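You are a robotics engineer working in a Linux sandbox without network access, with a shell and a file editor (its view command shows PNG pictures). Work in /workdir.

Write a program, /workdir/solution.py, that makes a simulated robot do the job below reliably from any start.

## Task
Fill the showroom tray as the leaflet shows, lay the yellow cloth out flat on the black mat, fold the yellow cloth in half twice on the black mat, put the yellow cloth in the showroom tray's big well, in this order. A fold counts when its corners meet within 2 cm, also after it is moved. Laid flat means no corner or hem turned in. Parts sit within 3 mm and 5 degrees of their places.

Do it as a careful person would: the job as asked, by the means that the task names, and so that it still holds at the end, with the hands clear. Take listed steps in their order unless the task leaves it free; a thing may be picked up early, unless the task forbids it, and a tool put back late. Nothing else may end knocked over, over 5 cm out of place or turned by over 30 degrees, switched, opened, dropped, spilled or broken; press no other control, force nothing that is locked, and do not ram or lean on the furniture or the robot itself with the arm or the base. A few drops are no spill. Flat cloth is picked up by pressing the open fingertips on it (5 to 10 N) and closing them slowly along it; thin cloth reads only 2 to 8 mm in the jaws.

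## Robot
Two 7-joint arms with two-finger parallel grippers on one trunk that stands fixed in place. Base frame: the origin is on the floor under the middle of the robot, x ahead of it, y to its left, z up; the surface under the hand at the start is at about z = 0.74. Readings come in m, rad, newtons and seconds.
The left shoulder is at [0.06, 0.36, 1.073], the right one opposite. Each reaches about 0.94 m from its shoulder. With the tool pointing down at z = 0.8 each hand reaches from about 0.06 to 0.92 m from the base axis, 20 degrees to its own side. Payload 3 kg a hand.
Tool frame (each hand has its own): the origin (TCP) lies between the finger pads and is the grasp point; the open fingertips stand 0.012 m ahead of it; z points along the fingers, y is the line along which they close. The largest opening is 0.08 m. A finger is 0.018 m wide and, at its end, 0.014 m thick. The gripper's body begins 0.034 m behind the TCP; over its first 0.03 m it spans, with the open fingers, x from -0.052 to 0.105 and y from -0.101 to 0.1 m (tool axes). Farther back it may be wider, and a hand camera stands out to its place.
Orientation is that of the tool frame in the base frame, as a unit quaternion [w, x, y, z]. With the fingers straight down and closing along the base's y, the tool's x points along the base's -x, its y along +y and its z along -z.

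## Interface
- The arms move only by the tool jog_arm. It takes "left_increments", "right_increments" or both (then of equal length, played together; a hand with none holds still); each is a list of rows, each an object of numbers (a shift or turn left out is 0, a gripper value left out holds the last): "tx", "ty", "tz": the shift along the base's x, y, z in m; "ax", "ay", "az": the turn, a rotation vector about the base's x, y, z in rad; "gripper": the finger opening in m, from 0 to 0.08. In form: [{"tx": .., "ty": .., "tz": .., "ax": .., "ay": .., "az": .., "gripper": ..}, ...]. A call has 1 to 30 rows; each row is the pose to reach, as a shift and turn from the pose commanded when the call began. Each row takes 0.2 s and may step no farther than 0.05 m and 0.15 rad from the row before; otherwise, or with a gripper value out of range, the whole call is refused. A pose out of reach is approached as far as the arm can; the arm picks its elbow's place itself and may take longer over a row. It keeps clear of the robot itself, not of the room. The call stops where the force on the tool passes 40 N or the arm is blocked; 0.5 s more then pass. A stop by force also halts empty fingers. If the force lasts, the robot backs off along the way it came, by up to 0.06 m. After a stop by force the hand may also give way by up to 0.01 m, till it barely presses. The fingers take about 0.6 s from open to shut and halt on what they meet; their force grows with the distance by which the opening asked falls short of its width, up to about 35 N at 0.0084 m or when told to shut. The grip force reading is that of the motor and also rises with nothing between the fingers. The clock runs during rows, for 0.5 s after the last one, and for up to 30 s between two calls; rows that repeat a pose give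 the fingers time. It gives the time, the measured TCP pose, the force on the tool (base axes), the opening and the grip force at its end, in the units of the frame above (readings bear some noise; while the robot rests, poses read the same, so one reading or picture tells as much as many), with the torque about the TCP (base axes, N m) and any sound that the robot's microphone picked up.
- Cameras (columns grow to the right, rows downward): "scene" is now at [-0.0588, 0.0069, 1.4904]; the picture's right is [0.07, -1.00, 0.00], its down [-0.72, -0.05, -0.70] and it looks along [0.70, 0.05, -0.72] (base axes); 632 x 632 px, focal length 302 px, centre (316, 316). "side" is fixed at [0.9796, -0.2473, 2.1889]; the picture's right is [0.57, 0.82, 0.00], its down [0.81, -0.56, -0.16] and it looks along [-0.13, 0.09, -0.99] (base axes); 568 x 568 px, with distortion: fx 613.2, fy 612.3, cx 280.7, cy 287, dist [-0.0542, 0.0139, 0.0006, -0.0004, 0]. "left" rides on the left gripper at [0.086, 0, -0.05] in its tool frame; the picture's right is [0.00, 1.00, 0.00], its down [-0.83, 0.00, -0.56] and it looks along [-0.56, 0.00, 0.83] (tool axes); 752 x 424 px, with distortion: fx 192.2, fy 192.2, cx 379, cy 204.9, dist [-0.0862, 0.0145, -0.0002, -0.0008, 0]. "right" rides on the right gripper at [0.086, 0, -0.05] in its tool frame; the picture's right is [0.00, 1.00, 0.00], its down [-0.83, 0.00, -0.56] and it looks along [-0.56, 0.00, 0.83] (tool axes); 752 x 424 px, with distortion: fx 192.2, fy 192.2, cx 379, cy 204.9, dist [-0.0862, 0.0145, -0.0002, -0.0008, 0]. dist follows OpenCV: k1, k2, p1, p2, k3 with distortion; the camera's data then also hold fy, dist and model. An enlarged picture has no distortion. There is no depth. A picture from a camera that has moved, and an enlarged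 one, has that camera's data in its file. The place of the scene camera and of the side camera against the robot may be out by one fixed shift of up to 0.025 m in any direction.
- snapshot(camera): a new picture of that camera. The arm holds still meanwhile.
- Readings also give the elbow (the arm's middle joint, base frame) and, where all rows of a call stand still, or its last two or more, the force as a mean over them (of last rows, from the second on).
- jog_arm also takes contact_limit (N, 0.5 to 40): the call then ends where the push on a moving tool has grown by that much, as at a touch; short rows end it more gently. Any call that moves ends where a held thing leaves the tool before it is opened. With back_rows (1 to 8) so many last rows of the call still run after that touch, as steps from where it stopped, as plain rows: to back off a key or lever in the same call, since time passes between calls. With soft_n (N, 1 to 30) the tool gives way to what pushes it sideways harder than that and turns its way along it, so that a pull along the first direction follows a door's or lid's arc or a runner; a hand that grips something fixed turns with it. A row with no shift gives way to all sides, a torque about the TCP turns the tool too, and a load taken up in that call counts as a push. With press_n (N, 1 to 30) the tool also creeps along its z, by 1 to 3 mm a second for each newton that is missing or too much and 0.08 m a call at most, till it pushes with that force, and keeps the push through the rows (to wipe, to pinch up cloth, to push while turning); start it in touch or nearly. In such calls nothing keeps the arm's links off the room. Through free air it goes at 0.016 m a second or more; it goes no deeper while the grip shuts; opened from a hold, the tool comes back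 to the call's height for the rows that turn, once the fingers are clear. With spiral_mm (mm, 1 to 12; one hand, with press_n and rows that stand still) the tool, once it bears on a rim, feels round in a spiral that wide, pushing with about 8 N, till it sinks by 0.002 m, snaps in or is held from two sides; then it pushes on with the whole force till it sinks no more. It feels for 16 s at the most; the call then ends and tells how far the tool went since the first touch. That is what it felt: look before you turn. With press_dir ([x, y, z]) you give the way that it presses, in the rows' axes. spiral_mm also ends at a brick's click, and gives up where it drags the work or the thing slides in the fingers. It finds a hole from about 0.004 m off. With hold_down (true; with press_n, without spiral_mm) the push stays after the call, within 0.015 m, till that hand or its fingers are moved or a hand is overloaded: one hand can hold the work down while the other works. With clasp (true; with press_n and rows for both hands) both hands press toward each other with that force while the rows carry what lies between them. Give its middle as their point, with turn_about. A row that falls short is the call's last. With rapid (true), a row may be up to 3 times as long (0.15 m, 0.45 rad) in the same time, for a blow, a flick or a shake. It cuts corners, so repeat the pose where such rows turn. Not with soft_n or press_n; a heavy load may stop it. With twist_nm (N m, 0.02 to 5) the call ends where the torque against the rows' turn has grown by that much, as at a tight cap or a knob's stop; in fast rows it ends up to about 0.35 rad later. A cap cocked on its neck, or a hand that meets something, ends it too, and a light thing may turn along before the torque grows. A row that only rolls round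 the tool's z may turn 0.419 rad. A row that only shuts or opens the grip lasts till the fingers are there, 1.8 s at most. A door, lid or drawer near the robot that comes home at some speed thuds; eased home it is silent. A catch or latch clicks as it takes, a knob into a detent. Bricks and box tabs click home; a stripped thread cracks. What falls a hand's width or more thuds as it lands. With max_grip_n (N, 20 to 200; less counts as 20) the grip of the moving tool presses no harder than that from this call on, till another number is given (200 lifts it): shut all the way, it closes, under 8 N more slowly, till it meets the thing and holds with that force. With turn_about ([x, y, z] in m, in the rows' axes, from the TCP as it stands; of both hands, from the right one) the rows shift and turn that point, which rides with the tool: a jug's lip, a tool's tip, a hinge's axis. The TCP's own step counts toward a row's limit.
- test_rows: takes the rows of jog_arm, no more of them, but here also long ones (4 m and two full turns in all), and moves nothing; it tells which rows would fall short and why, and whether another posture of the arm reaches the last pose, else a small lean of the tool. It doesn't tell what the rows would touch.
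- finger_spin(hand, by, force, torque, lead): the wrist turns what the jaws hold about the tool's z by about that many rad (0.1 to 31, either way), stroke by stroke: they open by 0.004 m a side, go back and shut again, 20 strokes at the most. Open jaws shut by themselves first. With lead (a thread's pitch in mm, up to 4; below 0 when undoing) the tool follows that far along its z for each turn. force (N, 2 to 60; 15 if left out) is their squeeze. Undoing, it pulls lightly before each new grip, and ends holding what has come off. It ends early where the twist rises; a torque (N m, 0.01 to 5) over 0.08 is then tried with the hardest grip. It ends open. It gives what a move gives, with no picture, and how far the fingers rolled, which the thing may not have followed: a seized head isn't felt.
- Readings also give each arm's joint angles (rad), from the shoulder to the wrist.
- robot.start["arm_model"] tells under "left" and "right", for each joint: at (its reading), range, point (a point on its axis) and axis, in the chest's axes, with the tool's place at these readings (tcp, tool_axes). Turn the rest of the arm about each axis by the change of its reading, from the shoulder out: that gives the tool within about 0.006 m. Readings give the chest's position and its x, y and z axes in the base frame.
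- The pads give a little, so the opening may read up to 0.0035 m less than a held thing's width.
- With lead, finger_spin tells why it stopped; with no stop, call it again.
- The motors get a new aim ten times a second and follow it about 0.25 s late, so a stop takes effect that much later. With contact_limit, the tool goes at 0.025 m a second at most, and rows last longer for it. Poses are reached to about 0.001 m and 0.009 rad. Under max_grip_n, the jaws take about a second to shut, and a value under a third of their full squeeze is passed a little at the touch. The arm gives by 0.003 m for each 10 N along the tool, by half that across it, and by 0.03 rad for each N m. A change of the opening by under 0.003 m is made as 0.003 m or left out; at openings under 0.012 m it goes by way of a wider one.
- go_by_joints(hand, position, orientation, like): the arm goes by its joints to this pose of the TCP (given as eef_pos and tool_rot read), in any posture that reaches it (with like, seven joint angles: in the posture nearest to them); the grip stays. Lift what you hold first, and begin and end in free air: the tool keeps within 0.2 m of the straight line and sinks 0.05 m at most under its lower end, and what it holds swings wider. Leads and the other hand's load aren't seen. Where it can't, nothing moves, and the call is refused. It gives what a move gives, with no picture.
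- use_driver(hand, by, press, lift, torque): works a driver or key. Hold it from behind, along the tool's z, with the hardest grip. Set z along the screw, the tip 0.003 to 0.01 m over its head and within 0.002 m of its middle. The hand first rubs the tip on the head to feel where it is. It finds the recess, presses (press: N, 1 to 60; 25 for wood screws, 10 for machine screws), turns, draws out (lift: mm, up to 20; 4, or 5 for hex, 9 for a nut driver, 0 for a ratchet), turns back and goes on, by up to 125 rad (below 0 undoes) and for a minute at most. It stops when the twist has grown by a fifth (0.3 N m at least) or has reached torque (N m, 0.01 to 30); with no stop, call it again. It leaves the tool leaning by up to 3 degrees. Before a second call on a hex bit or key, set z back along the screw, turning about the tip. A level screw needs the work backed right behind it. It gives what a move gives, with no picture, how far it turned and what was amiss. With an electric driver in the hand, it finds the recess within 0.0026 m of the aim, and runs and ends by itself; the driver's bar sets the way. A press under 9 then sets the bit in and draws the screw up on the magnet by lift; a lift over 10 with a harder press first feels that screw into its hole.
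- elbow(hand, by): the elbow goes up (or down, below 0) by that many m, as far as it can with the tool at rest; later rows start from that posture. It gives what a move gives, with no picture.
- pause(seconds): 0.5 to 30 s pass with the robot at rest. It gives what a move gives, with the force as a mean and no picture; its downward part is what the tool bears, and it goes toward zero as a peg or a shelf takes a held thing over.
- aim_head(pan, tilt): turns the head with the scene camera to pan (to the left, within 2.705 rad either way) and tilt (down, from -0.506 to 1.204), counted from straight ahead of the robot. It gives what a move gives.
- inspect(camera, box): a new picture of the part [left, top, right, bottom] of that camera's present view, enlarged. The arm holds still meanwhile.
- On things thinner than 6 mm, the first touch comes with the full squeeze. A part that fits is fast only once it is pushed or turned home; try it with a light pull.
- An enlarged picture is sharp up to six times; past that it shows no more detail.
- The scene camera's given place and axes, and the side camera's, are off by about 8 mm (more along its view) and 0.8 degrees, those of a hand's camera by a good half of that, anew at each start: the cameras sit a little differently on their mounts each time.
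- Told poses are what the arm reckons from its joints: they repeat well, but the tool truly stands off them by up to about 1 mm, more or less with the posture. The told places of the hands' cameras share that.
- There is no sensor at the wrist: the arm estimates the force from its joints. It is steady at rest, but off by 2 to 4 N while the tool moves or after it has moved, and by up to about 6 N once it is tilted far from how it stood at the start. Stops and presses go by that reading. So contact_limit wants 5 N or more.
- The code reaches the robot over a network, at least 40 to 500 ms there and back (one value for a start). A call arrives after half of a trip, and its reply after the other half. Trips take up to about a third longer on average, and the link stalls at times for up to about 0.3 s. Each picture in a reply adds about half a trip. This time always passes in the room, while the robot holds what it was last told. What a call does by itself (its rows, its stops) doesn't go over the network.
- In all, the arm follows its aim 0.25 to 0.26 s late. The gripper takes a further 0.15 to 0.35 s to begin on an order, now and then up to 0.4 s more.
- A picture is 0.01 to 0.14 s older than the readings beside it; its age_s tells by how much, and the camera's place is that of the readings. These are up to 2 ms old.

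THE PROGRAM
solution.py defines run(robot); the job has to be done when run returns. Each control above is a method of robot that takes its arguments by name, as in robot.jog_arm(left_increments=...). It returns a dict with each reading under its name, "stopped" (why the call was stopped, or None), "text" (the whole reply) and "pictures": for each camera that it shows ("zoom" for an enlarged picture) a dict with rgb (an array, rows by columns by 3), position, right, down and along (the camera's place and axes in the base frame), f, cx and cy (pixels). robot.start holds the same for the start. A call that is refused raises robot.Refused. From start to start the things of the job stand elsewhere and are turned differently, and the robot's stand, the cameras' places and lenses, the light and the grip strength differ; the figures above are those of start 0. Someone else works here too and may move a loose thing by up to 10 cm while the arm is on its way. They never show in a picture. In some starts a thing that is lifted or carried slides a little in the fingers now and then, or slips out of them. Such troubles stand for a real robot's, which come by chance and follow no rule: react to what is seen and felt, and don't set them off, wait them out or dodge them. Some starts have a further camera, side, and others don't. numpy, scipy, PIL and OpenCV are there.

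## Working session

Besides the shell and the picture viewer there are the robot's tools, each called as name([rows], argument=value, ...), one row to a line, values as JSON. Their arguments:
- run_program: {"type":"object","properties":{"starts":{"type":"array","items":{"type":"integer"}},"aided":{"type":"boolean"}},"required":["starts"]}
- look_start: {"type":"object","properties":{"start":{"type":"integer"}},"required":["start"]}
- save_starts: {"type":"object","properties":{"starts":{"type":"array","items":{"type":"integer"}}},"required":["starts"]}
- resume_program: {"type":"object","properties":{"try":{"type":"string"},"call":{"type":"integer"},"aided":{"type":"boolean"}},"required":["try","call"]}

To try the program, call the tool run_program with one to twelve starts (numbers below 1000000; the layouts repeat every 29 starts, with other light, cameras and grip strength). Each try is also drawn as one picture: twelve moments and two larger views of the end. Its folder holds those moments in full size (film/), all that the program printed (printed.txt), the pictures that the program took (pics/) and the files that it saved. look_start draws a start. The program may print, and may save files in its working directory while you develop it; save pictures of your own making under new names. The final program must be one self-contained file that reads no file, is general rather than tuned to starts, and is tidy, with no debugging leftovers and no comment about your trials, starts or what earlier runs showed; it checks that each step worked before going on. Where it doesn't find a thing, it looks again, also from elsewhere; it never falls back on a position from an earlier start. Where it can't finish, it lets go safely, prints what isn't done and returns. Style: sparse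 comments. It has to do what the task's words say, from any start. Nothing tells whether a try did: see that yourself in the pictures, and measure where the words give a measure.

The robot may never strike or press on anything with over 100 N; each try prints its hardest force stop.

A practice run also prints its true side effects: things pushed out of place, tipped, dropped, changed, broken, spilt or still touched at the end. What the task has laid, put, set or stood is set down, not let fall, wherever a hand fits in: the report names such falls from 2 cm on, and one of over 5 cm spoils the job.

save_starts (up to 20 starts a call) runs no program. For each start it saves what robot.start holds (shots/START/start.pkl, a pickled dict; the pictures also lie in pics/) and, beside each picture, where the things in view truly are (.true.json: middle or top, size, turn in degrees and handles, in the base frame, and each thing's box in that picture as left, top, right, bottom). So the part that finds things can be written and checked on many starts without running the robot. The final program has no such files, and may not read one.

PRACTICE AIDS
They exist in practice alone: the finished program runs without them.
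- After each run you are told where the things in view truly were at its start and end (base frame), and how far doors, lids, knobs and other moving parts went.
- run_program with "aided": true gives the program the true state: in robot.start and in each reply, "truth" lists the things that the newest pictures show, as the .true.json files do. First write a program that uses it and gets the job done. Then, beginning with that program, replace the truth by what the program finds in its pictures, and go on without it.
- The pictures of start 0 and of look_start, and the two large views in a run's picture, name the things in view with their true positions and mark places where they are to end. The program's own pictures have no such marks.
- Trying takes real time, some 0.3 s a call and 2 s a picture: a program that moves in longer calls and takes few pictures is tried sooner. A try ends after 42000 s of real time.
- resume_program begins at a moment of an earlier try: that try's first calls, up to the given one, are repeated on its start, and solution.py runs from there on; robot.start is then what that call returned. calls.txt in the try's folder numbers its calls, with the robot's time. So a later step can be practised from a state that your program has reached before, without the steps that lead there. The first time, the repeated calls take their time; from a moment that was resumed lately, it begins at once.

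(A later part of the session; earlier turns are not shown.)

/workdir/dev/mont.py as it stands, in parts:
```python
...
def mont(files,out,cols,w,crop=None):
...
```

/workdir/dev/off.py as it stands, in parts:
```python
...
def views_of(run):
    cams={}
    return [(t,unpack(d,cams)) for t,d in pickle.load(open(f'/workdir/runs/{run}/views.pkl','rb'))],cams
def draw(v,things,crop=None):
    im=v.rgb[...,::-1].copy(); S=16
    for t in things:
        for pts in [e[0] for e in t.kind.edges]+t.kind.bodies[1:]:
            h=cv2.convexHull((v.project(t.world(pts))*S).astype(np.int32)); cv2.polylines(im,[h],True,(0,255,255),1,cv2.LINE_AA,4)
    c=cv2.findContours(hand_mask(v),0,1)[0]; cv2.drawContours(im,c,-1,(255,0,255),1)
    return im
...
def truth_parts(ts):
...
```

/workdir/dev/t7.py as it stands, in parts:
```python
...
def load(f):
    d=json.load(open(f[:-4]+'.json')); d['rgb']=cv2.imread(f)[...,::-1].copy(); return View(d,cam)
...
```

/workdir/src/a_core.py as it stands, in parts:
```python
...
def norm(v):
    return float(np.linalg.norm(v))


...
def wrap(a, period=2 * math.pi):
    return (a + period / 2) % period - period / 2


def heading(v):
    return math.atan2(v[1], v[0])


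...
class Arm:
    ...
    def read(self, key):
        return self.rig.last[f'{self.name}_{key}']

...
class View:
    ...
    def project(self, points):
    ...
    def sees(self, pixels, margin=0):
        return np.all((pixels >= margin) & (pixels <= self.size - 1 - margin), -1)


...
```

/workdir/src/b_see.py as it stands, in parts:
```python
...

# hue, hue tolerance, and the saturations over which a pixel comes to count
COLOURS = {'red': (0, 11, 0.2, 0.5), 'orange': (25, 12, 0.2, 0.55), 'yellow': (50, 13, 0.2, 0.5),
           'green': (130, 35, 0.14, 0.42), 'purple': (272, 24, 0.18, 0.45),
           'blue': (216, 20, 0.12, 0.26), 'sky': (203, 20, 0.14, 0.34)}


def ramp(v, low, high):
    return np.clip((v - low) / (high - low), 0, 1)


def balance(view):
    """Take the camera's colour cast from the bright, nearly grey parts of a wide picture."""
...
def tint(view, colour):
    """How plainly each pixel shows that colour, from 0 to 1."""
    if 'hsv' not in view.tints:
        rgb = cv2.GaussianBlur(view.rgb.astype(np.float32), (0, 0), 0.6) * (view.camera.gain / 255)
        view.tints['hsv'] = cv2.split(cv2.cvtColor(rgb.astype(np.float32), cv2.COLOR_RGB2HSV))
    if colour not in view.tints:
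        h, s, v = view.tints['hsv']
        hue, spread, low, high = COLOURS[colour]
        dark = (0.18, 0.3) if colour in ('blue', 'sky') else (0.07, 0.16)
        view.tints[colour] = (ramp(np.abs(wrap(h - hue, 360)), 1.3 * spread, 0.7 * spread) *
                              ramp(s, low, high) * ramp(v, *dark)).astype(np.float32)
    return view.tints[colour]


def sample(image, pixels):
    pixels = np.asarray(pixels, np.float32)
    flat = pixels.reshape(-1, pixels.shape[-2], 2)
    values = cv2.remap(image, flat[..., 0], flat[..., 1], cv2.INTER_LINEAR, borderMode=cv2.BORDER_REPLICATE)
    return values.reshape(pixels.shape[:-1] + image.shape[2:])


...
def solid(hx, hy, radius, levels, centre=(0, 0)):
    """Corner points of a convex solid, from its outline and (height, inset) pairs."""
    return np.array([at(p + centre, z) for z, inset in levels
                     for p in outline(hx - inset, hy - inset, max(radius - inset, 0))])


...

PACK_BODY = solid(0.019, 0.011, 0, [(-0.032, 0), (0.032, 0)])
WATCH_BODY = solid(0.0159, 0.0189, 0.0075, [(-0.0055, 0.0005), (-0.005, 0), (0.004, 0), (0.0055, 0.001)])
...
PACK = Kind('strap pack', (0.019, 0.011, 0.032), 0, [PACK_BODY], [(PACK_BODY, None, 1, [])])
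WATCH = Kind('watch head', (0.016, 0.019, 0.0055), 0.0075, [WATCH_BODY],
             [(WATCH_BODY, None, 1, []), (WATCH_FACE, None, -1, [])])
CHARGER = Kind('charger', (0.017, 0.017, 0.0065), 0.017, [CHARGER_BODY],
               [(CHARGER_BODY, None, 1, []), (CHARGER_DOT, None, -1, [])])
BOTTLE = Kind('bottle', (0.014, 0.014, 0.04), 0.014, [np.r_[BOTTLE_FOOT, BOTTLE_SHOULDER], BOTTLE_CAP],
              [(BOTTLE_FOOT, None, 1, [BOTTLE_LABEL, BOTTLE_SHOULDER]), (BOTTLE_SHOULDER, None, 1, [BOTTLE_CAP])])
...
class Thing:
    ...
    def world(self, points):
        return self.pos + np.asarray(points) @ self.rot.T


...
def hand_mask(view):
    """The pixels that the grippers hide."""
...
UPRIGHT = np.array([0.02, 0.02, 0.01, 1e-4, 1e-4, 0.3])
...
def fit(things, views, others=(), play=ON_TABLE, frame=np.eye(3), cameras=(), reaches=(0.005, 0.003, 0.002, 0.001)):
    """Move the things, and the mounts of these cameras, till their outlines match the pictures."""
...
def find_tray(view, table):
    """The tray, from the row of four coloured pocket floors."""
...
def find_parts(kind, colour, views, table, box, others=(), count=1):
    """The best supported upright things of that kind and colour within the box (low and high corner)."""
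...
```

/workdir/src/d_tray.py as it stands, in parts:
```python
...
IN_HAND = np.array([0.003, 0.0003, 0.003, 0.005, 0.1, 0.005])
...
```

```bash
cd /workdir && for s in 75 68; do echo == $s; grep -A5 'MOVE.*pack' runs/018_start$s/log.txt | cut -c1-230 | head -70; done
```

```text
== 75
144 MOVE right purple strap pack [ 0.732  -0.0937] yaw -4.2 pitch 0.0 -> [ 0.638  -0.3861  0.8005 -4.1888]
166   hand: shift [-1.5  0.   0.8] err [ 0.6 -1.5  0.2] yaw 180 tilt 2/0 s0.79 w 0.0214 TRUE slide [ 0.  0. -1.]
170   lowered purple strap pack [-0.      0.0002  0.0002] [-1.0, 1.6, -0.4]
174   down: [0.2 0.3] err [-0.1  0.   0.5] yaw -180 tilt 0/0 s0.85 true-goal [-0.   0.1 -0.5] -60.0
174 MOVE right charger [ 0.7895 -0.0573] yaw -0.3 pitch 0.2 -> [ 0.8473 -0.4243  0.768  -0.7806]
200   hand: shift [-0.1  0.1  0.1] err [-0.  -0.7  0.6] yaw 0 tilt 2/0 s0.77 w 0.0326 TRUE slide [-0.  1. -1.]
--
338 MOVE right red strap pack [ 0.827  -0.2065] yaw -0.6 pitch 0.2 -> [ 0.5828 -0.3314  0.8005 -0.5236]
354   hand: shift [-1.3  0.3  0.9] err [-0.9  0.2 -0.3] yaw -180 tilt 1/0 s0.78 w 0.0214 TRUE slide [-0.  0. -1.]
358   lowered red strap pack [-0.     -0.0002  0.0002] [-0.7, -0.4, 1.7]
362   down: [0.5 0.5] err [ 0.7 -0.9  0.5] yaw -179 tilt 0/0 s0.82 true-goal [-0.8  0.4 -0.5] -30.0
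362 MOVE right purple watch head [ 0.8302 -0.1395] yaw 0.2 pitch 0.5 -> [ 0.7701 -0.3976  0.7685 -4.7076]
386   hand: shift [ 0.5  0.3 -0.8] err [ 0.3 -0.   1.3] yaw 0 tilt 1/1 s0.68 w 0.0376 TRUE slide [ 0.  0. -0.]
--
394 MOVE right green strap pack [ 0.6151 -0.0842] yaw -0.3 pitch 0.0 -> [ 0.5747 -0.5219  0.8005  0.0048]
420   hand: shift [-4.9  0.1  1.9] err [-2.8 -0.2 -1.1] yaw -179 tilt 4/0 s0.82 w 0.0364 TRUE slide [-2.  0. -1.]
   [426.4] stopped in row 3 (right hand): the force on the tool changed by as much as was asked; the commanded pose now lies on the row's line, as far along as the tool got
426   lowered green strap pack [-0.0004  0.0006  0.0139] [-1.1, 0.2, 0.4]
   [439.6] the right tool went since the first touch: [-0.005, 0.0014, -0.0141] | stopped in row 2 (right hand): it sank and bears again, or is held from two sides; the commanded pose is now the measured one
440   spiral green strap pack [-0.0052  0.0018 -0.0004] [-2.5, 2.0, -1.3]
--
443 MOVE right red strap pack [ 0.5827 -0.3319] yaw -3.7 pitch 0.0 -> [ 0.7067 -0.5213  0.8005 -4.7076]
466   hand: shift [-2.1 -0.1  0.6] err [ 0.  -1.9 -0.2] yaw 179 tilt 3/0 s0.80 w 0.0214 TRUE slide [-0. -0. -0.]
   [469.8] stopped in row 4 (right hand): the force on the tool changed by as much as was asked; the commanded pose now lies on the row's line, as far along as the tool got
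470   lowered red strap pack [0.     0.0009 0.0131] [-2.5, 0.8, 1.2]
   [473.3] the right tool went since the first touch: [-0.0008, 0.0001, -0.0129] | stopped in row 2 (right hand): it sank and bears again, or is held from two sides; the commanded pose is now the measured one
473   spiral red strap pack [-0.0003  0.0009  0.0002] [-1.5, 2.2, -0.2]
--
477 MOVE right purple strap pack [ 0.6379 -0.386 ] yaw -2.6 pitch 0.0 -> [ 0.6187 -0.5217  0.8005 -3.1368]
493   hand: shift [-2.7 -0.2  1.1] err [ 2.5 -0.1 -0.9] yaw -180 tilt 9/0 s0.69 w 0.0371 TRUE slide [ 0. -0. -0.]
   [497.3] stopped in row 5 (right hand): the force on the tool changed by as much as was asked; the commanded pose now lies on the row's line, as far along as the tool got
497   lowered purple strap pack [0.0006 0.0001 0.0119] [-1.3, 1.2, -0.3]
   [508.7] the right tool went since the first touch: [0.0053, 0.0008, -0.0119] | stopped in row 2 (right hand): it sank and bears again, or is held from two sides; the commanded pose is now the measured one
509   spiral purple strap pack [ 0.0062  0.0008 -0.0002] [-0.6, 1.4, 2.0]
--
512 MOVE right orange strap pack [ 0.904  -0.0923] yaw -0.2 pitch 0.8 -> [ 0.6378 -0.3311  0.8005 -1.0472]
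521   moved [-0.0023 -0.0055 -0.    ]
521 MOVE right orange strap pack [ 0.9017 -0.0978] yaw -0.2 pitch 0.8 -> [ 0.6378 -0.3311  0.8005 -0.6472]
541   hand: shift [-0.8  0.2 -7.1] err [-1.4  1.4  4.3] yaw -22 tilt 7/1 s0.18 w 0.0214 TRUE slide [-3.  2.  0.]
546   lowered orange strap pack [ 0.0001  0.0001 -0.    ] [-2.9, 0.4, 0.4]
549   down: [ 3.2 23.1] err [ 0.  -0.5  0.5] yaw 0 tilt 0/0 s0.82 true-goal [-2.8  2.1 -0.5] 143.0
549 MOVE right orange strap pack [ 0.635  -0.3295] yaw -2.2 pitch 0.0 -> [ 0.6627 -0.5215  0.8005 -3.1368]
566   hand: shift [-2.5 -0.   0.8] err [ 2.2 -0.4 -0.3] yaw 0 tilt 7/1 s0.79 w 0.0371 TRUE slide [ 0.  0. -0.]
571   lowered orange strap pack [ 0.0003  0.0004 -0.    ] [-1.7, 1.0, 0.5]
575   down: [1.  0.3] err [-0.2  0.1  0.5] yaw -179 tilt 0/0 s0.78 true-goal [-0.7  0.5 -0.5] 90.0
575 MOVE right bottle [ 0.907  -0.1598] yaw 0.3 pitch 0.65 -> [ 0.8487 -0.5251  0.8215  0.0048]
595   hand: shift [ 1.   0.5 -0.6] err [ 0.3 -0.5  0.9] yaw 0 tilt 1/0 s0.61 w 0.0185 TRUE slide [ 0. -0.  0.]
== 68
108 MOVE right green strap pack [ 0.6412 -0.073 ] yaw -3.5 pitch 0.0 -> [ 0.5831 -0.1797  0.7998 -3.6652]
126   hand: shift [-2.4  0.   1.3] err [ 2.1 -1.4 -0.9] yaw -0 tilt 3/0 s0.82 w 0.037 TRUE slide [ 0.  0. -0.]
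130   lowered green strap pack [-0.     -0.0004  0.0002] [0.8, 1.3, 1.4]
134   down: [1.2 0.5] err [-0.1 -0.6 -0.2] yaw -1 tilt 0/0 s0.81 true-goal [-1.1  0.7  0.2] 60.0
134 MOVE right charger [ 0.6645 -0.014 ] yaw -4.5 pitch 0.5 -> [ 0.8458 -0.2232  0.7686 -0.7881]
154   hand: shift [ 0.3 -0.2 -0.3] err [0.2 0.2 0.4] yaw 0 tilt 0/0 s0.76 w 0.0324 TRUE slide [ 0. -0. -0.]
--
161 MOVE right orange strap pack [ 0.8443 -0.0407] yaw -0.0 pitch 0.5 -> [ 0.6379 -0.2348  0.7998 -2.618 ]
   [173.7] stopped in row 5 (right hand): the held thing left the tool; the commanded pose is now the measured one
174   carry failed orange strap pack 0.0192 stopped in row 5 (right hand): the held thing left the tool; the commanded pose is now the measured one
186 MOVE right orange strap pack [ 0.8211 -0.0649] yaw -0.3 pitch 0.35 -> [ 0.6379 -0.2348  0.7998 -2.618 ]
203   hand: shift [-2.3 -0.2  1.5] err [ 0.7  0.2 -2.4] yaw 179 tilt 2/1 s0.81 w 0.037 TRUE slide [1. 0. 0.]
207   lowered orange strap pack [-0.     -0.0003  0.0006] [0.7, 1.7, 1.8]
210   down: [0.9 0.4] err [-0.3 -0.4 -0.2] yaw -1 tilt 0/0 s0.85 true-goal [ 1.1 -0.2  0.2] 121.0
210 MOVE right charger [ 0.8564 -0.1072] yaw 0.3 pitch 0.35 -> [ 0.8463 -0.2738  0.7682 -0.7881]
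228   hand: shift [ 0.4 -0.4  0. ] err [ 0.   0.1 -0. ] yaw 0 tilt 1/0 s0.77 w 0.0327 TRUE slide [ 1. -0.  0.]
--
377 MOVE right red strap pack [0.6844 0.0418] yaw -2.5 pitch 0.0 -> [ 0.6381 -0.1798  0.7998 -1.0472]
393   hand: shift [-2.  -0.4  0.7] err [-0.5  1.8 -0.5] yaw -1 tilt 2/0 s0.81 w 0.0216 TRUE slide [-0.  0. -0.]
398   lowered red strap pack [ 0.0001  0.0001 -0.    ] [-0.8, 2.6, 4.0]
402   down: [0.4 0.6] err [ 0.4 -0.6 -0.2] yaw 0 tilt 0/0 s0.82 true-goal [-0.1  0.8  0.2] 119.0
402 MOVE right red watch head [0.6909 0.1024] yaw -4.1 pitch 0.0 -> [ 0.7696 -0.3682  0.765  -3.1443]
424   hand: shift [ 0.  -0.  -0.6] err [-0.5 -0.8  0. ] yaw -0 tilt 0/0 s0.50 w 0.0316 TRUE slide [0. 1. 1.]
--
470 MOVE right purple strap pack [0.5594 0.1118] yaw -1.5 pitch 0.0 -> [ 0.6176 -0.3702  0.7998 -1.5735]
489   hand: shift [-1.2  0.1  0.8] err [-0.2  2.  -0.8] yaw 180 tilt 4/0 s0.80 w 0.0213 TRUE slide [ 0. -1.  0.]
496   lowered purple strap pack [0.0001 0.0001 0.0001] [-0.4, 0.9, 1.9]
499   down: [0.6 0.2] err [-0.6 -0.9 -0.2] yaw -0 tilt 0/0 s0.83 true-goal [0.4 0.2 0.2] -90.0
499 MOVE right red strap pack [ 0.6384 -0.1796] yaw -1.1 pitch 0.0 -> [ 0.7056 -0.3705  0.7998 -1.5735]
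512   hand: shift [-1.4 -0.   1. ] err [ 0.3  1.3 -0.5] yaw -0 tilt 1/0 s0.65 w 0.0216 TRUE slide [-0.  0. -1.]
517   lowered red strap pack [-0.0006 -0.0001  0.0001] [-1.7, 0.7, 3.0]
520   down: [0.9 0. ] err [-0.2 -1.  -0.2] yaw 180 tilt 0/0 s0.83 true-goal [-0.6  0.5  0.2] 90.0
520 MOVE right orange strap pack [ 0.6387 -0.2354] yaw 0.5 pitch 0.0 -> [ 0.6616 -0.3704  0.7998 -0.0027]
534   hand: shift [-2.1  0.4  0.5] err [-2.4  0.6 -0.9] yaw 0 tilt 9/1 s0.74 w 0.037 TRUE slide [ 0. -1.  0.]
   [537.9] stopped in row 4 (right hand): the force on the tool changed by as much as was asked; the commanded pose now lies on the row's line, as far along as the tool got
538   lowered orange strap pack [-0.0001 -0.0009  0.0126] [-1.1, 3.5, 0.5]
   [553.5] the right tool went since the first touch: [-0.0057, 0.0011, -0.0103] | stopped in row 2 (right hand): it sank and bears again, or is held from two sides; the commanded pose is now the measured one
554   spiral orange strap pack [-0.0057  0.0001  0.0022] [0.8, 1.0, 0.9]
--
557 MOVE right green strap pack [ 0.5813 -0.1787] yaw -0.5 pitch 0.0 -> [ 0.5736 -0.3701  0.7998 -0.0027]
571   hand: shift [-3.1 -0.3  1.3] err [-3.6 -0.6 -1.5] yaw 0 tilt 3/1 s0.83 w 0.037 TRUE slide [1. 1. 0.]
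   [576.8] stopped in row 5 (right hand): the force on the tool changed by as much as was asked; the commanded pose now lies on the row's line, as far along as the tool got
577   lowered green strap pack [0.0002 0.0002 0.014 ] [-0.6, 1.2, 1.1]
   [584.2] the right tool went since the first touch: [-0.0044, 0.0004, -0.0142] | stopped in row 2 (right hand): it sank and bears again, or is held from two sides; the commanded pose is now the measured one
584   spiral green strap pack [-0.004   0.0004 -0.0002] [-0.1, 0.8, 1.2]
```

```bash
cd /workdir && cat > dev/t15.py <<'E'
exec(open('/workdir/dev/off.py').read())
ims=[]
for run,ts in (('018_start75',(420,466,493)),('018_start68',(534,571,489))):
    V,cams=views_of(run)
    for t,v in V:
        T=float(t.split('@')[1])
        if 'lower' in t and any(abs(T-x)<2 for x in ts):
            v.camera.mount,v.camera.gain=v.saved
            pos,rot,w=v.hands[v.camera.name]
            P=truth_parts(v.things); p=min(P,key=lambda p:norm(p.pos-pos))
            ims.append(draw(v,[p])); print(t,v.rgb.shape,p,(p.pos-pos)@rot)
mont(ims,'tmp/m1.png',3,500)
E
python3 dev/t15.py
```

```text
close_view/lower@420 (421, 752, 3) green strap pack [-0.0027 -0.0005  0.0212]
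close_view/lower@466 (421, 752, 3) red strap pack [ 0.0001 -0.0004  0.0211]
close_view/lower@493 (421, 752, 3) purple strap pack [-0.0003  0.      0.0204]
close_view/lower@489 (421, 752, 3) purple strap pack [ 0.0001 -0.0002  0.0201]
close_view/lower@534 (421, 752, 3) orange strap pack [0.0005 0.0005 0.019 ]
close_view/lower@571 (421, 752, 3) green strap pack [-0.0001 -0.0009  0.0202]
```

View /workdir/tmp/m1.png

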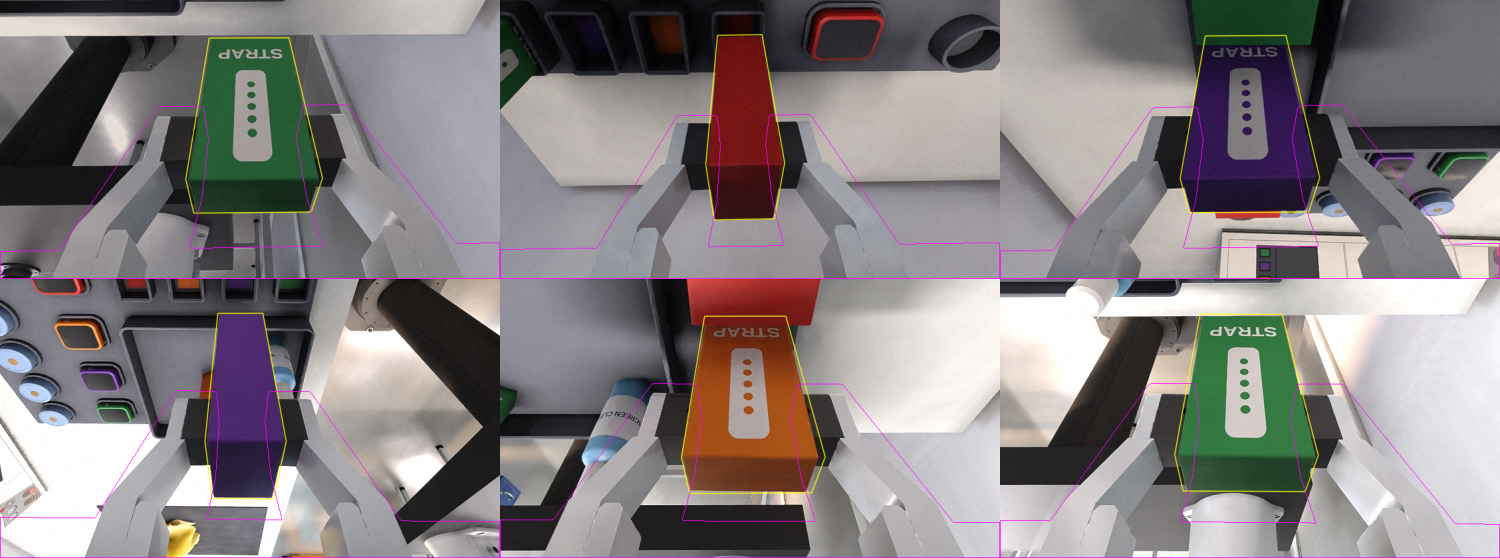

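```bash
cd /workdir && cat > dev/t16.py <<'E'
# things that moved while no hand was near them
exec(open('/workdir/dev/off.py').read())
for r in sys.argv[1:]:
    D=pickle.load(open(r+'/views.pkl','rb')); last={}; out=[]
    for t,d in D:
        ts=d.get('things') or []
        for x in ts:
            n=x['name']
            if 'charger' in n: continue
            p=np.array(x['own_corners']).mean(0) if 'own_corners' in x else np.array(x.get('centre',x.get('top',[0,0,0])))
            if n in last and norm(p-last[n])>0.002 and not n.endswith(('pack','head','bottle')): out.append('%s %s %s'%(t.split('@')[1],n,np.round((p-last[n])*1000)))
            last[n]=p
    print(r,out[:12], sorted(last) if r==sys.argv[1] else '')
E
python3 dev/t16.py runs/016* runs/017* runs/018*; grep -h -B1 'gone\|moved' runs/01[678]*/log.txt | cut -c1-150 | head -50
```

```text
runs/016_start20 [] ['black mat', 'green strap pack', 'green watch head', 'orange strap pack', 'orange watch head', 'purple strap pack', 'purple watch head', 'red strap pack', 'red watch head', "showroom tray's big well", 'small cleaner bottle', 'yellow cloth']
runs/017_start36 [] 
runs/017_start39 [] 
runs/017_start44 [] 
runs/017_start46 [] 
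runs/017_start49 [] 
runs/017_start60 [] 
runs/018_start65 [] 
runs/018_start68 [] 
runs/018_start73 [] 
runs/018_start75 [] 
runs/018_start89 ["335 showroom tray's big well [1. 2. 0.]", "683 showroom tray's big well [-4.  0.  0.]"] 
512 MOVE right orange strap pack [ 0.904  -0.0923] yaw -0.2 pitch 0.8 -> [ 0.6378 -0.3311  0.8005 -1.0472]
521   moved [-0.0023 -0.0055 -0.    ]
--
748 MOVE right red watch head [ 0.815  -0.4674] yaw -1.6 pitch 0.0 -> [ 0.8197 -0.4672  0.7651 -1.5679]
753   gone red strap pack 0.6574074
--
  File "solution.py", line 1222, in take
    self.refind(set(gone) | ({part} if part.support < 0.35 else set()))
```

```bash
cd /workdir && cat > dev/t17.py <<'E'
exec(open('/workdir/dev/off.py').read())
data=[]
for run in sorted(glob.glob('runs/018*')):
    V,cams=views_of(run[5:])
    for t,v in V:
        if 'lower' in t:
            v.camera=copy.copy(v.camera); v.camera.mount,v.camera.gain=v.saved
            pos,rot,w=v.hands[v.camera.name]
            P=truth_parts(v.things); p=min(P,key=lambda p:norm(p.pos-pos))
            data.append((v,p,rot,w))
def test(kind):
    E=[]
    for v,p,rot,w in data:
        if p.kind is not kind: continue
        s=copy.copy(p); s.pos=s.pos+rot@[0.002,0,0.002]
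        fit([s],[v],play=IN_HAND,frame=rot,reaches=(0.008, 0.006, 0.004, 0.002, 0.001, 0.001))
        E.append([*((s.pos-p.pos)@rot*1000),math.degrees(math.acos(min(1,s.rot[2,2]))),s.support,w*1000])
    return np.array(E)
for r,b in ((0,0),(0.001,0.0),(0.001,0.0005),(0.0015,0.001),(0.002,0.001)):
    B=solid(0.019,0.011,r,[(-0.032,b),(-0.032+b,0),(0.032-b,0),(0.032,b)]); PACK.edges=[(B,None,1,[])]
    E=test(PACK); print(r,b,np.median(E[E[:,5]>30],0),np.median(E[E[:,5]<30],0)); 
    if r==0.0015: print(np.round(E,1))
for k in (WATCH,CHARGER,BOTTLE): E=test(k); print(k.name,E.mean(0),E.std(0))
E
python3 dev/t17.py
```

```text
0 0 [-2.1483 -0.073   0.9761  2.321   0.8214 37.1   ] [-1.5906  0.0114  0.7314  1.4008  0.7778 21.45  ]
0.001 0.0 [-1.4394 -0.0699  0.6006  1.3529  0.8202 37.1   ] [-0.8615  0.0513  0.4663  0.9364  0.7799 21.45  ]
0.001 0.0005 [-1.4654 -0.0746  0.487   2.4345  0.8295 37.1   ] [-0.8345  0.0544  0.1574  1.4032  0.7703 21.45  ]
0.0015 0.001 [-1.109  -0.0924  0.1187  2.9075  0.8171 37.1   ] [-0.3002  0.0276 -0.2034  1.3251  0.7814 21.45  ]
[[-5.   0.   5.6  1.2  0.6 21.5]
 [-0.2  0.2 -0.1  2.4  0.8 37.2]
 [ 0.3  0.  -0.1  2.7  0.8 21.5]
 [-0.6 -0.4  0.1  2.9  0.8 37.1]
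 [-1.5 -0.2  1.6  3.4  0.8 37.1]
 [-1.1  0.2  1.   2.9  0.8 37.1]
 [ 0.4  0.2 -0.5  0.   0.8 37.1]
 [-1.2 -0.1  0.1  3.5  0.8 37. ]
 [ 0.2 -0.2  0.8  1.6  0.8 37. ]
 [-0.4 -0.3 -0.3  1.   0.8 21.6]
 [-0.5  0.2  0.1  3.1  0.8 21.3]
 [-0.5 -0.1  4.6  3.   0.6 21.6]
 [-0.8 -0.1 -0.3  8.8  0.7 37. ]
 [-1.9  0.3  0.5  2.2  0.8 37. ]
 [ 1.8  0.2 -0.4  0.2  0.8 21.6]
 [ 1.6  0.1  0.7  1.9  0.5 21.6]
 [-0.4 -0.1 -0.7  2.4  0.8 21.6]
 [-0.2 -0.1 -0.9  1.1  0.8 21.4]
 [ 0.5  0.3 -0.9  0.4  0.8 21.4]
 [-1.6  0.1  0.4  4.5  0.8 36.4]
 [-0.5  0.1 -0.4  2.8  0.8 21.4]
 [-1.3 -0.1 -0.   8.9  0.7 37.1]
 [ 0.3 -0.2  0.4  0.1  0.5 21.4]
 [-1.1 -0.3 -0.6  6.8  0.7 37.1]
 [ 0.9  0.4  0.6  1.5  0.8 37.1]
 [-0.9 -0.  -0.   1.4  0.8 21.4]
 [ 0.3  0.5 -0.5  1.2  0.7 21.4]]
0.002 0.001 [-0.7112 -0.0875 -0.0347  2.4279  0.8276 37.1   ] [-0.0066  0.0418 -0.2436  1.3829  0.7777 21.45  ]
watch head [ 0.1702 -0.266  -0.093   0.6445  0.604  33.0885] [0.8213 0.3014 0.4227 0.6641 0.1023 2.5399]
charger [ 0.1352 -0.1211 -0.0416  1.0027  0.7305 32.45  ] [0.742  0.3113 0.4992 1.2248 0.0755 0.1302]
bottle [ 0.4314 -0.1658  0.7774  1.247   0.6317 18.3167] [1.729  0.2865 1.5331 0.3267 0.2493 0.1951]
```

```bash
cd /workdir && cat > dev/t18.py <<'E'
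exec(open('/workdir/dev/off.py').read())
ims=[]
for run in sorted(glob.glob('runs/01[5678]*')):
    V,cams=views_of(run[5:]); rv=[v for t,v in V if v.camera.name=='right']
    v0=rv[0]; rgb=cv2.blur(v0.rgb,(5,5))[::3,::3].reshape(-1,3).astype(float); top=rgb.max(1)
    g=rgb[(top<245)&(top>60)]; med=np.median(g/g.mean(1,keepdims=True),0)
    balance(v0); old=1/v0.camera.gain
    s=int(run.split('start')[1]); T=getattr(v0,'things',None) or true_things(s); TP=truth_parts(T)
    sv=[v for t,v in V if 'survey' in t][:5]; out={}
    for v in sv:
        v.camera.mount=v.saved[0] if hasattr(v,'saved') else v.camera.mount
        for p in truth_parts(getattr(v,'things',None) or T):
            if p.kind is CHARGER: pts=p.world([[0.011*math.cos(a),0.011*math.sin(a),0.0065] for a in range(6)])
            elif p.kind is BOTTLE: pts=p.world([[0.0135*math.cos(a),0.0135*math.sin(a),0.009] for a in heading(v.eye-p.pos)+np.array([-.4,0,.4])])
            else: continue
            px=v.project(pts)
            if v.sees(px,3).all() and not sample(hand_mask(v),px).any(): out.setdefault(p.kind.name,[]).append(np.median(sample(v.rgb,px),0))
    f=lambda k:(np.median(out[k],0), cv2.cvtColor((np.median(out[k],0)/med/255).astype(np.float32)[None,None],cv2.COLOR_RGB2HSV)[0,0].round(2)) if k in out else None
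    print(run[5:],old.round(2),med.round(2),f('charger'),f('bottle'))
    if s==73: ims+= [v0.rgb[...,::-1].copy(),sv[0].rgb[...,::-1].copy(),np.clip(sv[0].rgb/med,0,255).astype(np.uint8)[...,::-1].copy()]
mont(ims,'tmp/m1.png',3,500)
E
python3 dev/t18.py
```

```text
015_start31 [0.98 1.   1.03] [1.01 1.   1.  ] (array([134.25, 149.  , 173.25]), array([216.02,   0.24,   0.68], dtype=float32)) (array([ 93., 104., 121.]), array([215.22,   0.24,   0.48], dtype=float32))
015_start32 [1.06 1.   0.95] [1.05 1.   0.95] (array([168.5 , 180.  , 200.25]), array([215.72,   0.24,   0.82], dtype=float32)) (array([180., 168., 155.]), array([39.92,  0.05,  0.67], dtype=float32))
015_start34 [1. 1. 1.] [0.98 0.99 1.03] (array([113.5 , 130.75, 154.25]), array([211.45,   0.22,   0.58], dtype=float32)) (array([ 96.5, 128. , 148. ]), array([198.92,   0.31,   0.56], dtype=float32))
015_start37 [0.97 1.01 1.03] [0.96 1.   1.04] (array([130., 155., 186.]), array([214.07,   0.24,   0.7 ], dtype=float32)) (array([192.5, 199. , 203. ]), array([30.84,  0.03,  0.79], dtype=float32))
015_start40 [1.06 1.01 0.92] [1.03 1.01 0.97] (array([195.5, 197.5, 197. ]), array([213.03,   0.07,   0.8 ], dtype=float32)) (array([170.5, 183. , 180. ]), array([193.47,   0.11,   0.73], dtype=float32))
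015_start45 [0.97 1.02 1.01] [0.96 1.01 1.03] (array([137.5, 163. , 192. ]), array([215.02,   0.23,   0.73], dtype=float32)) (array([155., 176., 210.]), array([222.06,   0.21,   0.8 ], dtype=float32))
015_start53 [0.98 0.99 1.03] [0.97 0.99 1.04] (array([149.5 , 162.75, 179.75]), array([205.8 ,   0.11,   0.68], dtype=float32)) (array([134., 172., 189.]), array([190.36,   0.24,   0.71], dtype=float32))
015_start57 [1.02 1.02 0.96] [1.01 1.01 0.99] (array([147.25, 167.75, 187.75]), array([212.68,   0.23,   0.75], dtype=float32)) (array([137.5, 179.5, 201. ]), array([203.06,   0.33,   0.8 ], dtype=float32))
016_start20 [0.97 1.   1.03] [0.95 0.99 1.06] (array([118.75, 141.75, 177.  ]), array([215.04,   0.25,   0.66], dtype=float32)) (array([153., 157., 163.]), array([33.31,  0.04,  0.63], dtype=float32))
017_start36 [0.99 0.98 1.03] [0.99 0.98 1.02] (array([146. , 164. , 202.5]), array([216.52,   0.26,   0.78], dtype=float32)) (array([132., 180., 222.]), array([204.11,   0.39,   0.85], dtype=float32))
017_start39 [1.   0.98 1.02] [0.98 0.98 1.04] (array([144. , 159.5, 195.5]), array([216.46,   0.22,   0.74], dtype=float32)) (array([196. , 190.5, 194. ]), array([36.33,  0.07,  0.78], dtype=float32))
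017_start44 [0.92 0.99 1.09] [0.93 0.99 1.08] (array([119.5, 144. , 183.5]), array([216.4 ,   0.25,   0.67], dtype=float32)) (array([159., 191., 206.]), array([178.01,   0.11,   0.75], dtype=float32))
017_start46 [1.02 0.99 0.99] [1.   0.98 1.03] (array([168.5 , 184.25, 218.5 ]), array([214.48,   0.21,   0.84], dtype=float32)) (array([119.5, 151. , 180.5]), array([203.69,   0.32,   0.69], dtype=float32))
017_start49 [1.05 0.98 0.96] [1.02 0.98 1.01] (array([191.25, 203.  , 235.5 ]), array([214.63,   0.19,   0.92], dtype=float32)) (array([226.5, 225. , 227.5]), array([141.71,   0.03,   0.9 ], dtype=float32))
017_start60 [0.99 0.98 1.02] [0.98 0.97 1.05] (array([134.  , 151.75, 189.  ]), array([214.07,   0.24,   0.71], dtype=float32)) (array([ 93., 111., 131.]), array([202.41,   0.24,   0.49], dtype=float32))
018_start65 [1.03 1.01 0.96] [1.01 1.01 0.98] (array([150.5, 172. , 195. ]), array([213.37,   0.25,   0.78], dtype=float32)) (array([ 81.5, 117.5, 137. ]), array([203.29,   0.42,   0.55], dtype=float32))
018_start68 [1.02 1.   0.98] [1.01 0.99 1.  ] (array([157.5, 172.5, 202.5]), array([216.79,   0.23,   0.8 ], dtype=float32)) (array([204., 199., 198.]), array([41.87,  0.02,  0.79], dtype=float32))
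018_start73 [1.08 0.98 0.94] [1.1  0.98 0.92] (array([184. , 178.5, 193.5]), array([219.46,   0.2 ,   0.82], dtype=float32)) (array([181., 184., 188.]), array([205.08,   0.19,   0.8 ], dtype=float32))
018_start75 [1.04 0.99 0.97] [1.01 0.98 1.  ] (array([137.5 , 150.75, 173.25]), array([211.24,   0.21,   0.68], dtype=float32)) (array([ 72.5,  95.5, 113. ]), array([202.53,   0.36,   0.44], dtype=float32))
018_start89 [0.99 0.99 1.02] [1.   0.99 1.01] (array([126. , 139.5, 166. ]), array([216.77,   0.24,   0.65], dtype=float32)) (array([125., 152., 167.]), array([198.2 ,   0.25,   0.65], dtype=float32))
```

View /workdir/tmp/m1.png

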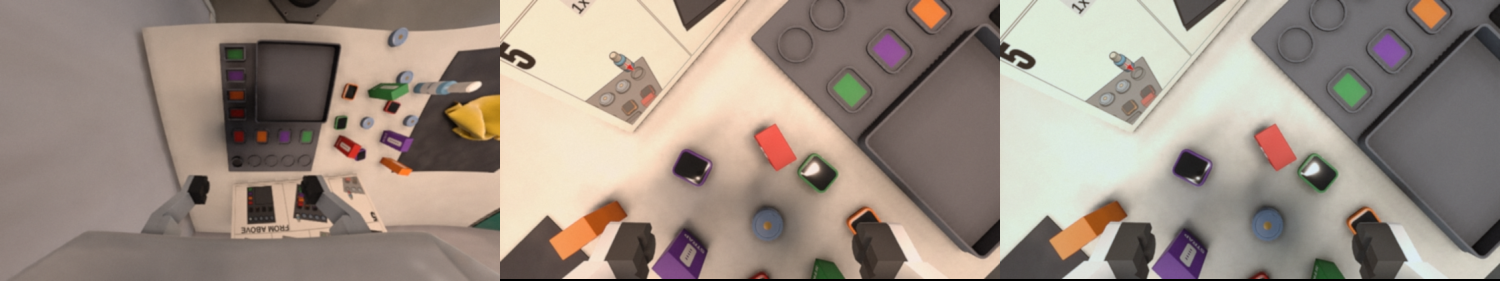

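```bash
cd /workdir && cat > dev/t19.py <<'E'
exec(open('/workdir/dev/off.py').read())
data=[]
for run in sorted(glob.glob('runs/01[5678]*')):
    V,cams=views_of(run[5:]); rv=[v for t,v in V if v.camera.name=='right']
    s=int(run.split('start')[1]); balance(rv[0])
    sv=[v for t,v in V if 'survey' in t][:5]
    T=true_things(s); TP=truth_parts(T); well=np.array([t for t in T if 'well' in t['name']][0]['top'])
    if '015' in run:
        tray=find_tray(rv[0],0.74); fit([tray],rv,play=UPRIGHT,cameras=[cams['right']],reaches=(.012,.008,.005,.003,.002,.001,.001))
    else: cams['right'].mount=sv[0].saved[0]
    down=[v for t,v in V if 'close_view/make' in t or 'close_view/take' in t]
    data.append((s,sv,TP,well,down))
old=tint
def variant(lo,hi,mode):
    def f(view,colour):
        if colour not in ('blue','sky'): return old(view,colour)
        old(view,'red')
        if colour not in view.tints:
            h,s,v=view.tints['hsv']; hue,spread=COLOURS[colour][:2]
            if mode==0: c=s*v*ramp(np.abs(wrap(h-hue,360)),1.3*spread,0.7*spread)
            elif mode==1: c=s*v*ramp(np.abs(wrap(h-hue,360)),45,20)
            elif mode==2: c=s*v**0.5*ramp(np.abs(wrap(h-hue,360)),45,20)
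            view.tints[colour]=ramp(c,lo,hi).astype(np.float32)
        return view.tints[colour]
    return f
for name,f in [('old',old)]+[(a,variant(*a)) for a in eval(sys.argv[1])]:
    tint=f; R=[]; bad=[]; D=[]
    for s,sv,TP,well,down in data:
        for v in sv+down: v.tints={}
        box=(well[:2]+[-.13,.1],well[:2]+[.3,.42]); P=[p for p in TP if p.kind in (PACK,WATCH)]
        for kind,col,n in [(CHARGER,'blue',4),(BOTTLE,'sky',1)]:
            F=find_parts(kind,col,sv,0.74,box,P,n); P+=F
            e=[min(norm(t.pos-p.pos) for t in TP if t.kind is kind) for p in F]
            R+=[(kind is BOTTLE,x*1000,p.support) for x,p in zip(e,F) if x<0.005]
            if len(F)<n or max(e)>0.005: bad.append((s,kind.name,len(F),np.round(e,3)))
        for v in down:
            if not getattr(v,'things',None): continue
            Q=truth_parts(v.things); p=min(Q,key=lambda p:norm(p.pos-v.hands[v.camera.name][0]))
            if p.kind in (CHARGER,BOTTLE) and v.camera.name=='right':
                q=copy.copy(p); q.pos=p.pos+[0.002,0.002,0]; q.sunk=0.754*(p.pos[2]-p.kind.half[2]>0.745)
                fit([q],[v],[x for x in Q if x is not p],reaches=(0.006, 0.005, 0.003, 0.002, 0.001, 0.001)); D.append((p.kind is BOTTLE,norm(q.pos-p.pos)*1000,q.support))
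    print(name,bad)
    for nm,A in (('survey',np.array(R)),('close',np.array(D))):
        for b in (0,1): a=A[A[:,0]==b]; print('   ',nm,b,len(a),'err',np.percentile(a[:,1],[50,90,100]).round(1),'sup',np.percentile(a[:,2],[0,10,50]).round(2))
E
time python3 dev/t19.py "[(0.04,0.14,0),(0.03,0.14,1),(0.03,0.18,1),(0.05,0.18,2)]"
```

```text
old [(31, 'charger', 3, array([0.   , 0.001, 0.   ])), (73, 'charger', 1, array([0.001]))]
    survey 0 76 err [0.8 1.9 2.6] sup [0.4  0.55 0.74]
    survey 1 20 err [0.9 1.3 1.4] sup [0.56 0.72 0.81]
    close 0 74 err [0.6 1.3 1.6] sup [0.57 0.64 0.72]
    close 1 15 err [0.7 1.  2.8] sup [0.   0.61 0.69]
(0.04, 0.14, 0) [(31, 'charger', 3, array([0.001, 0.   , 0.   ])), (73, 'charger', 3, array([0.002, 0.001, 0.001]))]
    survey 0 78 err [0.8 1.7 2.4] sup [0.41 0.6  0.79]
    survey 1 20 err [0.7 1.2 1.5] sup [0.68 0.78 0.86]
    close 0 74 err [0.7 1.4 1.6] sup [0.6  0.67 0.76]
    close 1 15 err [0.7 1.  2.8] sup [0.   0.62 0.69]
(0.03, 0.14, 1) []
    survey 0 80 err [0.8 1.7 2.4] sup [0.43 0.62 0.82]
    survey 1 20 err [0.7 1.2 1.6] sup [0.7  0.79 0.87]
    close 0 74 err [0.6 1.4 1.6] sup [0.6  0.67 0.76]
    close 1 15 err [0.7 1.1 2.8] sup [0.   0.62 0.69]
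(0.03, 0.18, 1) []
    survey 0 80 err [0.8 1.8 2.4] sup [0.41 0.58 0.76]
    survey 1 20 err [0.7 1.2 1.5] sup [0.66 0.8  0.86]
    close 0 74 err [0.7 1.4 1.5] sup [0.6  0.66 0.76]
    close 1 15 err [0.7 1.  2.8] sup [0.   0.63 0.69]
(0.05, 0.18, 2) [(73, 'charger', 2, array([0.001, 0.001]))]
    survey 0 78 err [0.8 1.7 2.4] sup [0.45 0.69 0.85]
    survey 1 20 err [0.6 1.3 1.6] sup [0.69 0.81 0.87]
    close 0 74 err [0.6 1.3 1.6] sup [0.6  0.62 0.75]
    close 1 15 err [0.8 1.1 2.8] sup [0.   0.61 0.68]
real	1m0.014s
user	0m57.543s
sys	0m2.227s
```

```bash
cd /workdir && python3 - <<'E'
import re
p='src/b_see.py'; s=open(p).read()
s=s.replace('''# hue, hue tolerance, and the saturations over which a pixel comes to count
COLOURS = {'red': (0, 11, 0.2, 0.5), 'orange': (25, 12, 0.2, 0.55), 'yellow': (50, 13, 0.2, 0.5),
           'green': (130, 35, 0.14, 0.42), 'purple': (272, 24, 0.18, 0.45),
           'blue': (216, 20, 0.12, 0.26), 'sky': (203, 20, 0.14, 0.34)}
''','''# hue, hue tolerance, and the saturations over which a pixel comes to count
COLOURS = {'red': (0, 11, 0.2, 0.5), 'orange': (25, 12, 0.2, 0.55), 'yellow': (50, 13, 0.2, 0.5),
           'green': (130, 35, 0.14, 0.42), 'purple': (272, 24, 0.18, 0.45),
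           'blue': (216, 33, 0.03, 0.14), 'sky': (203, 33, 0.03, 0.14)}
''')
s=s.replace('''        h, s, v = view.tints['hsv']
        hue, spread, low, high = COLOURS[colour]
        dark = (0.18, 0.3) if colour in ('blue', 'sky') else (0.07, 0.16)
        view.tints[colour] = (ramp(np.abs(wrap(h - hue, 360)), 1.3 * spread, 0.7 * spread) *
                              ramp(s, low, high) * ramp(v, *dark)).astype(np.float32)
    return''','''        h, s, v = view.tints['hsv']
        if colour == 'dark':
            plain = -0.6 * np.log(v + 0.03)
        else:
            hue, spread, low, high = COLOURS[colour]
            near = ramp(np.abs(wrap(h - hue, 360)), 1.3 * spread, 0.7 * spread)
            pale = colour in ('blue', 'sky')
            plain = ramp(near * s * v, low, high) if pale else near * ramp(s, low, high) * ramp(v, 0.07, 0.16)
        view.tints[colour] = plain.astype(np.float32)
    return''')
s=s.replace("PACK_BODY = solid(0.019, 0.011, 0, [(-0.032, 0), (0.032, 0)])","PACK_BODY = solid(0.019, 0.011, 0.0018, [(-0.032, 0.001), (-0.031, 0), (0.031, 0), (0.032, 0.001)])")
open(p,'w').write(s)
E
cat > dev/t20.py <<'E'
exec(open('/workdir/dev/off.py').read())
# rectified tray, at plate height, from the true well position
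ims=[]
for run in ('018_start65','018_start75','018_start73'):
    V,cams=views_of(run); v=[v for t,v in V if v.camera.name=='right'][0]
    last=[v for t,v in V if v.camera.name=='right'][-1]; v.camera.mount,v.camera.gain=last.saved
    w=[t for t in v.things if 'well' in t['name']][0]; print(w,[t for t in v.things if 'mat' in t['name']])
    for v in [v for t,v in V if 'find_leaflet' in t][:1]:
        xs,ys=np.meshgrid(np.arange(0.28,-0.12,-0.0005),np.arange(0.12,-0.2,-0.0005),indexing='ij')
        im=sample(v.rgb,v.project(np.dstack([xs+w['top'][0],ys+w['top'][1],0*xs+0.748])))[...,::-1].copy()
        f=lambda x,y:(int((0.12-y)/0.0005),int((0.28-x)/0.0005))
        cv2.rectangle(im,f(-0.087,-0.168),f(0.25,0.088),(0,0,255),1); ims.append(im)
mont(ims,'tmp/m1.png',3,600)
E
python3 dev/t20.py
```

```text
{'name': "showroom tray's big well", 'top': [0.688, -0.385, 0.748], 'size': [0.174, 0.17], 'yaw': -90.0} [{'name': 'black mat', 'top': [0.78, 0.19, 0.742], 'size': [0.36, 0.36], 'yaw': -90.0}]
{'name': "showroom tray's big well", 'top': [0.638, -0.385, 0.748], 'size': [0.174, 0.17], 'yaw': -90.0} [{'name': 'black mat', 'top': [0.73, 0.19, 0.742], 'size': [0.36, 0.36], 'yaw': -90.0}]
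{'name': "showroom tray's big well", 'top': [0.638, -0.235, 0.748], 'size': [0.174, 0.17], 'yaw': -90.0} [{'name': 'black mat', 'top': [0.73, 0.34, 0.742], 'size': [0.36, 0.36], 'yaw': -90.0}]
```

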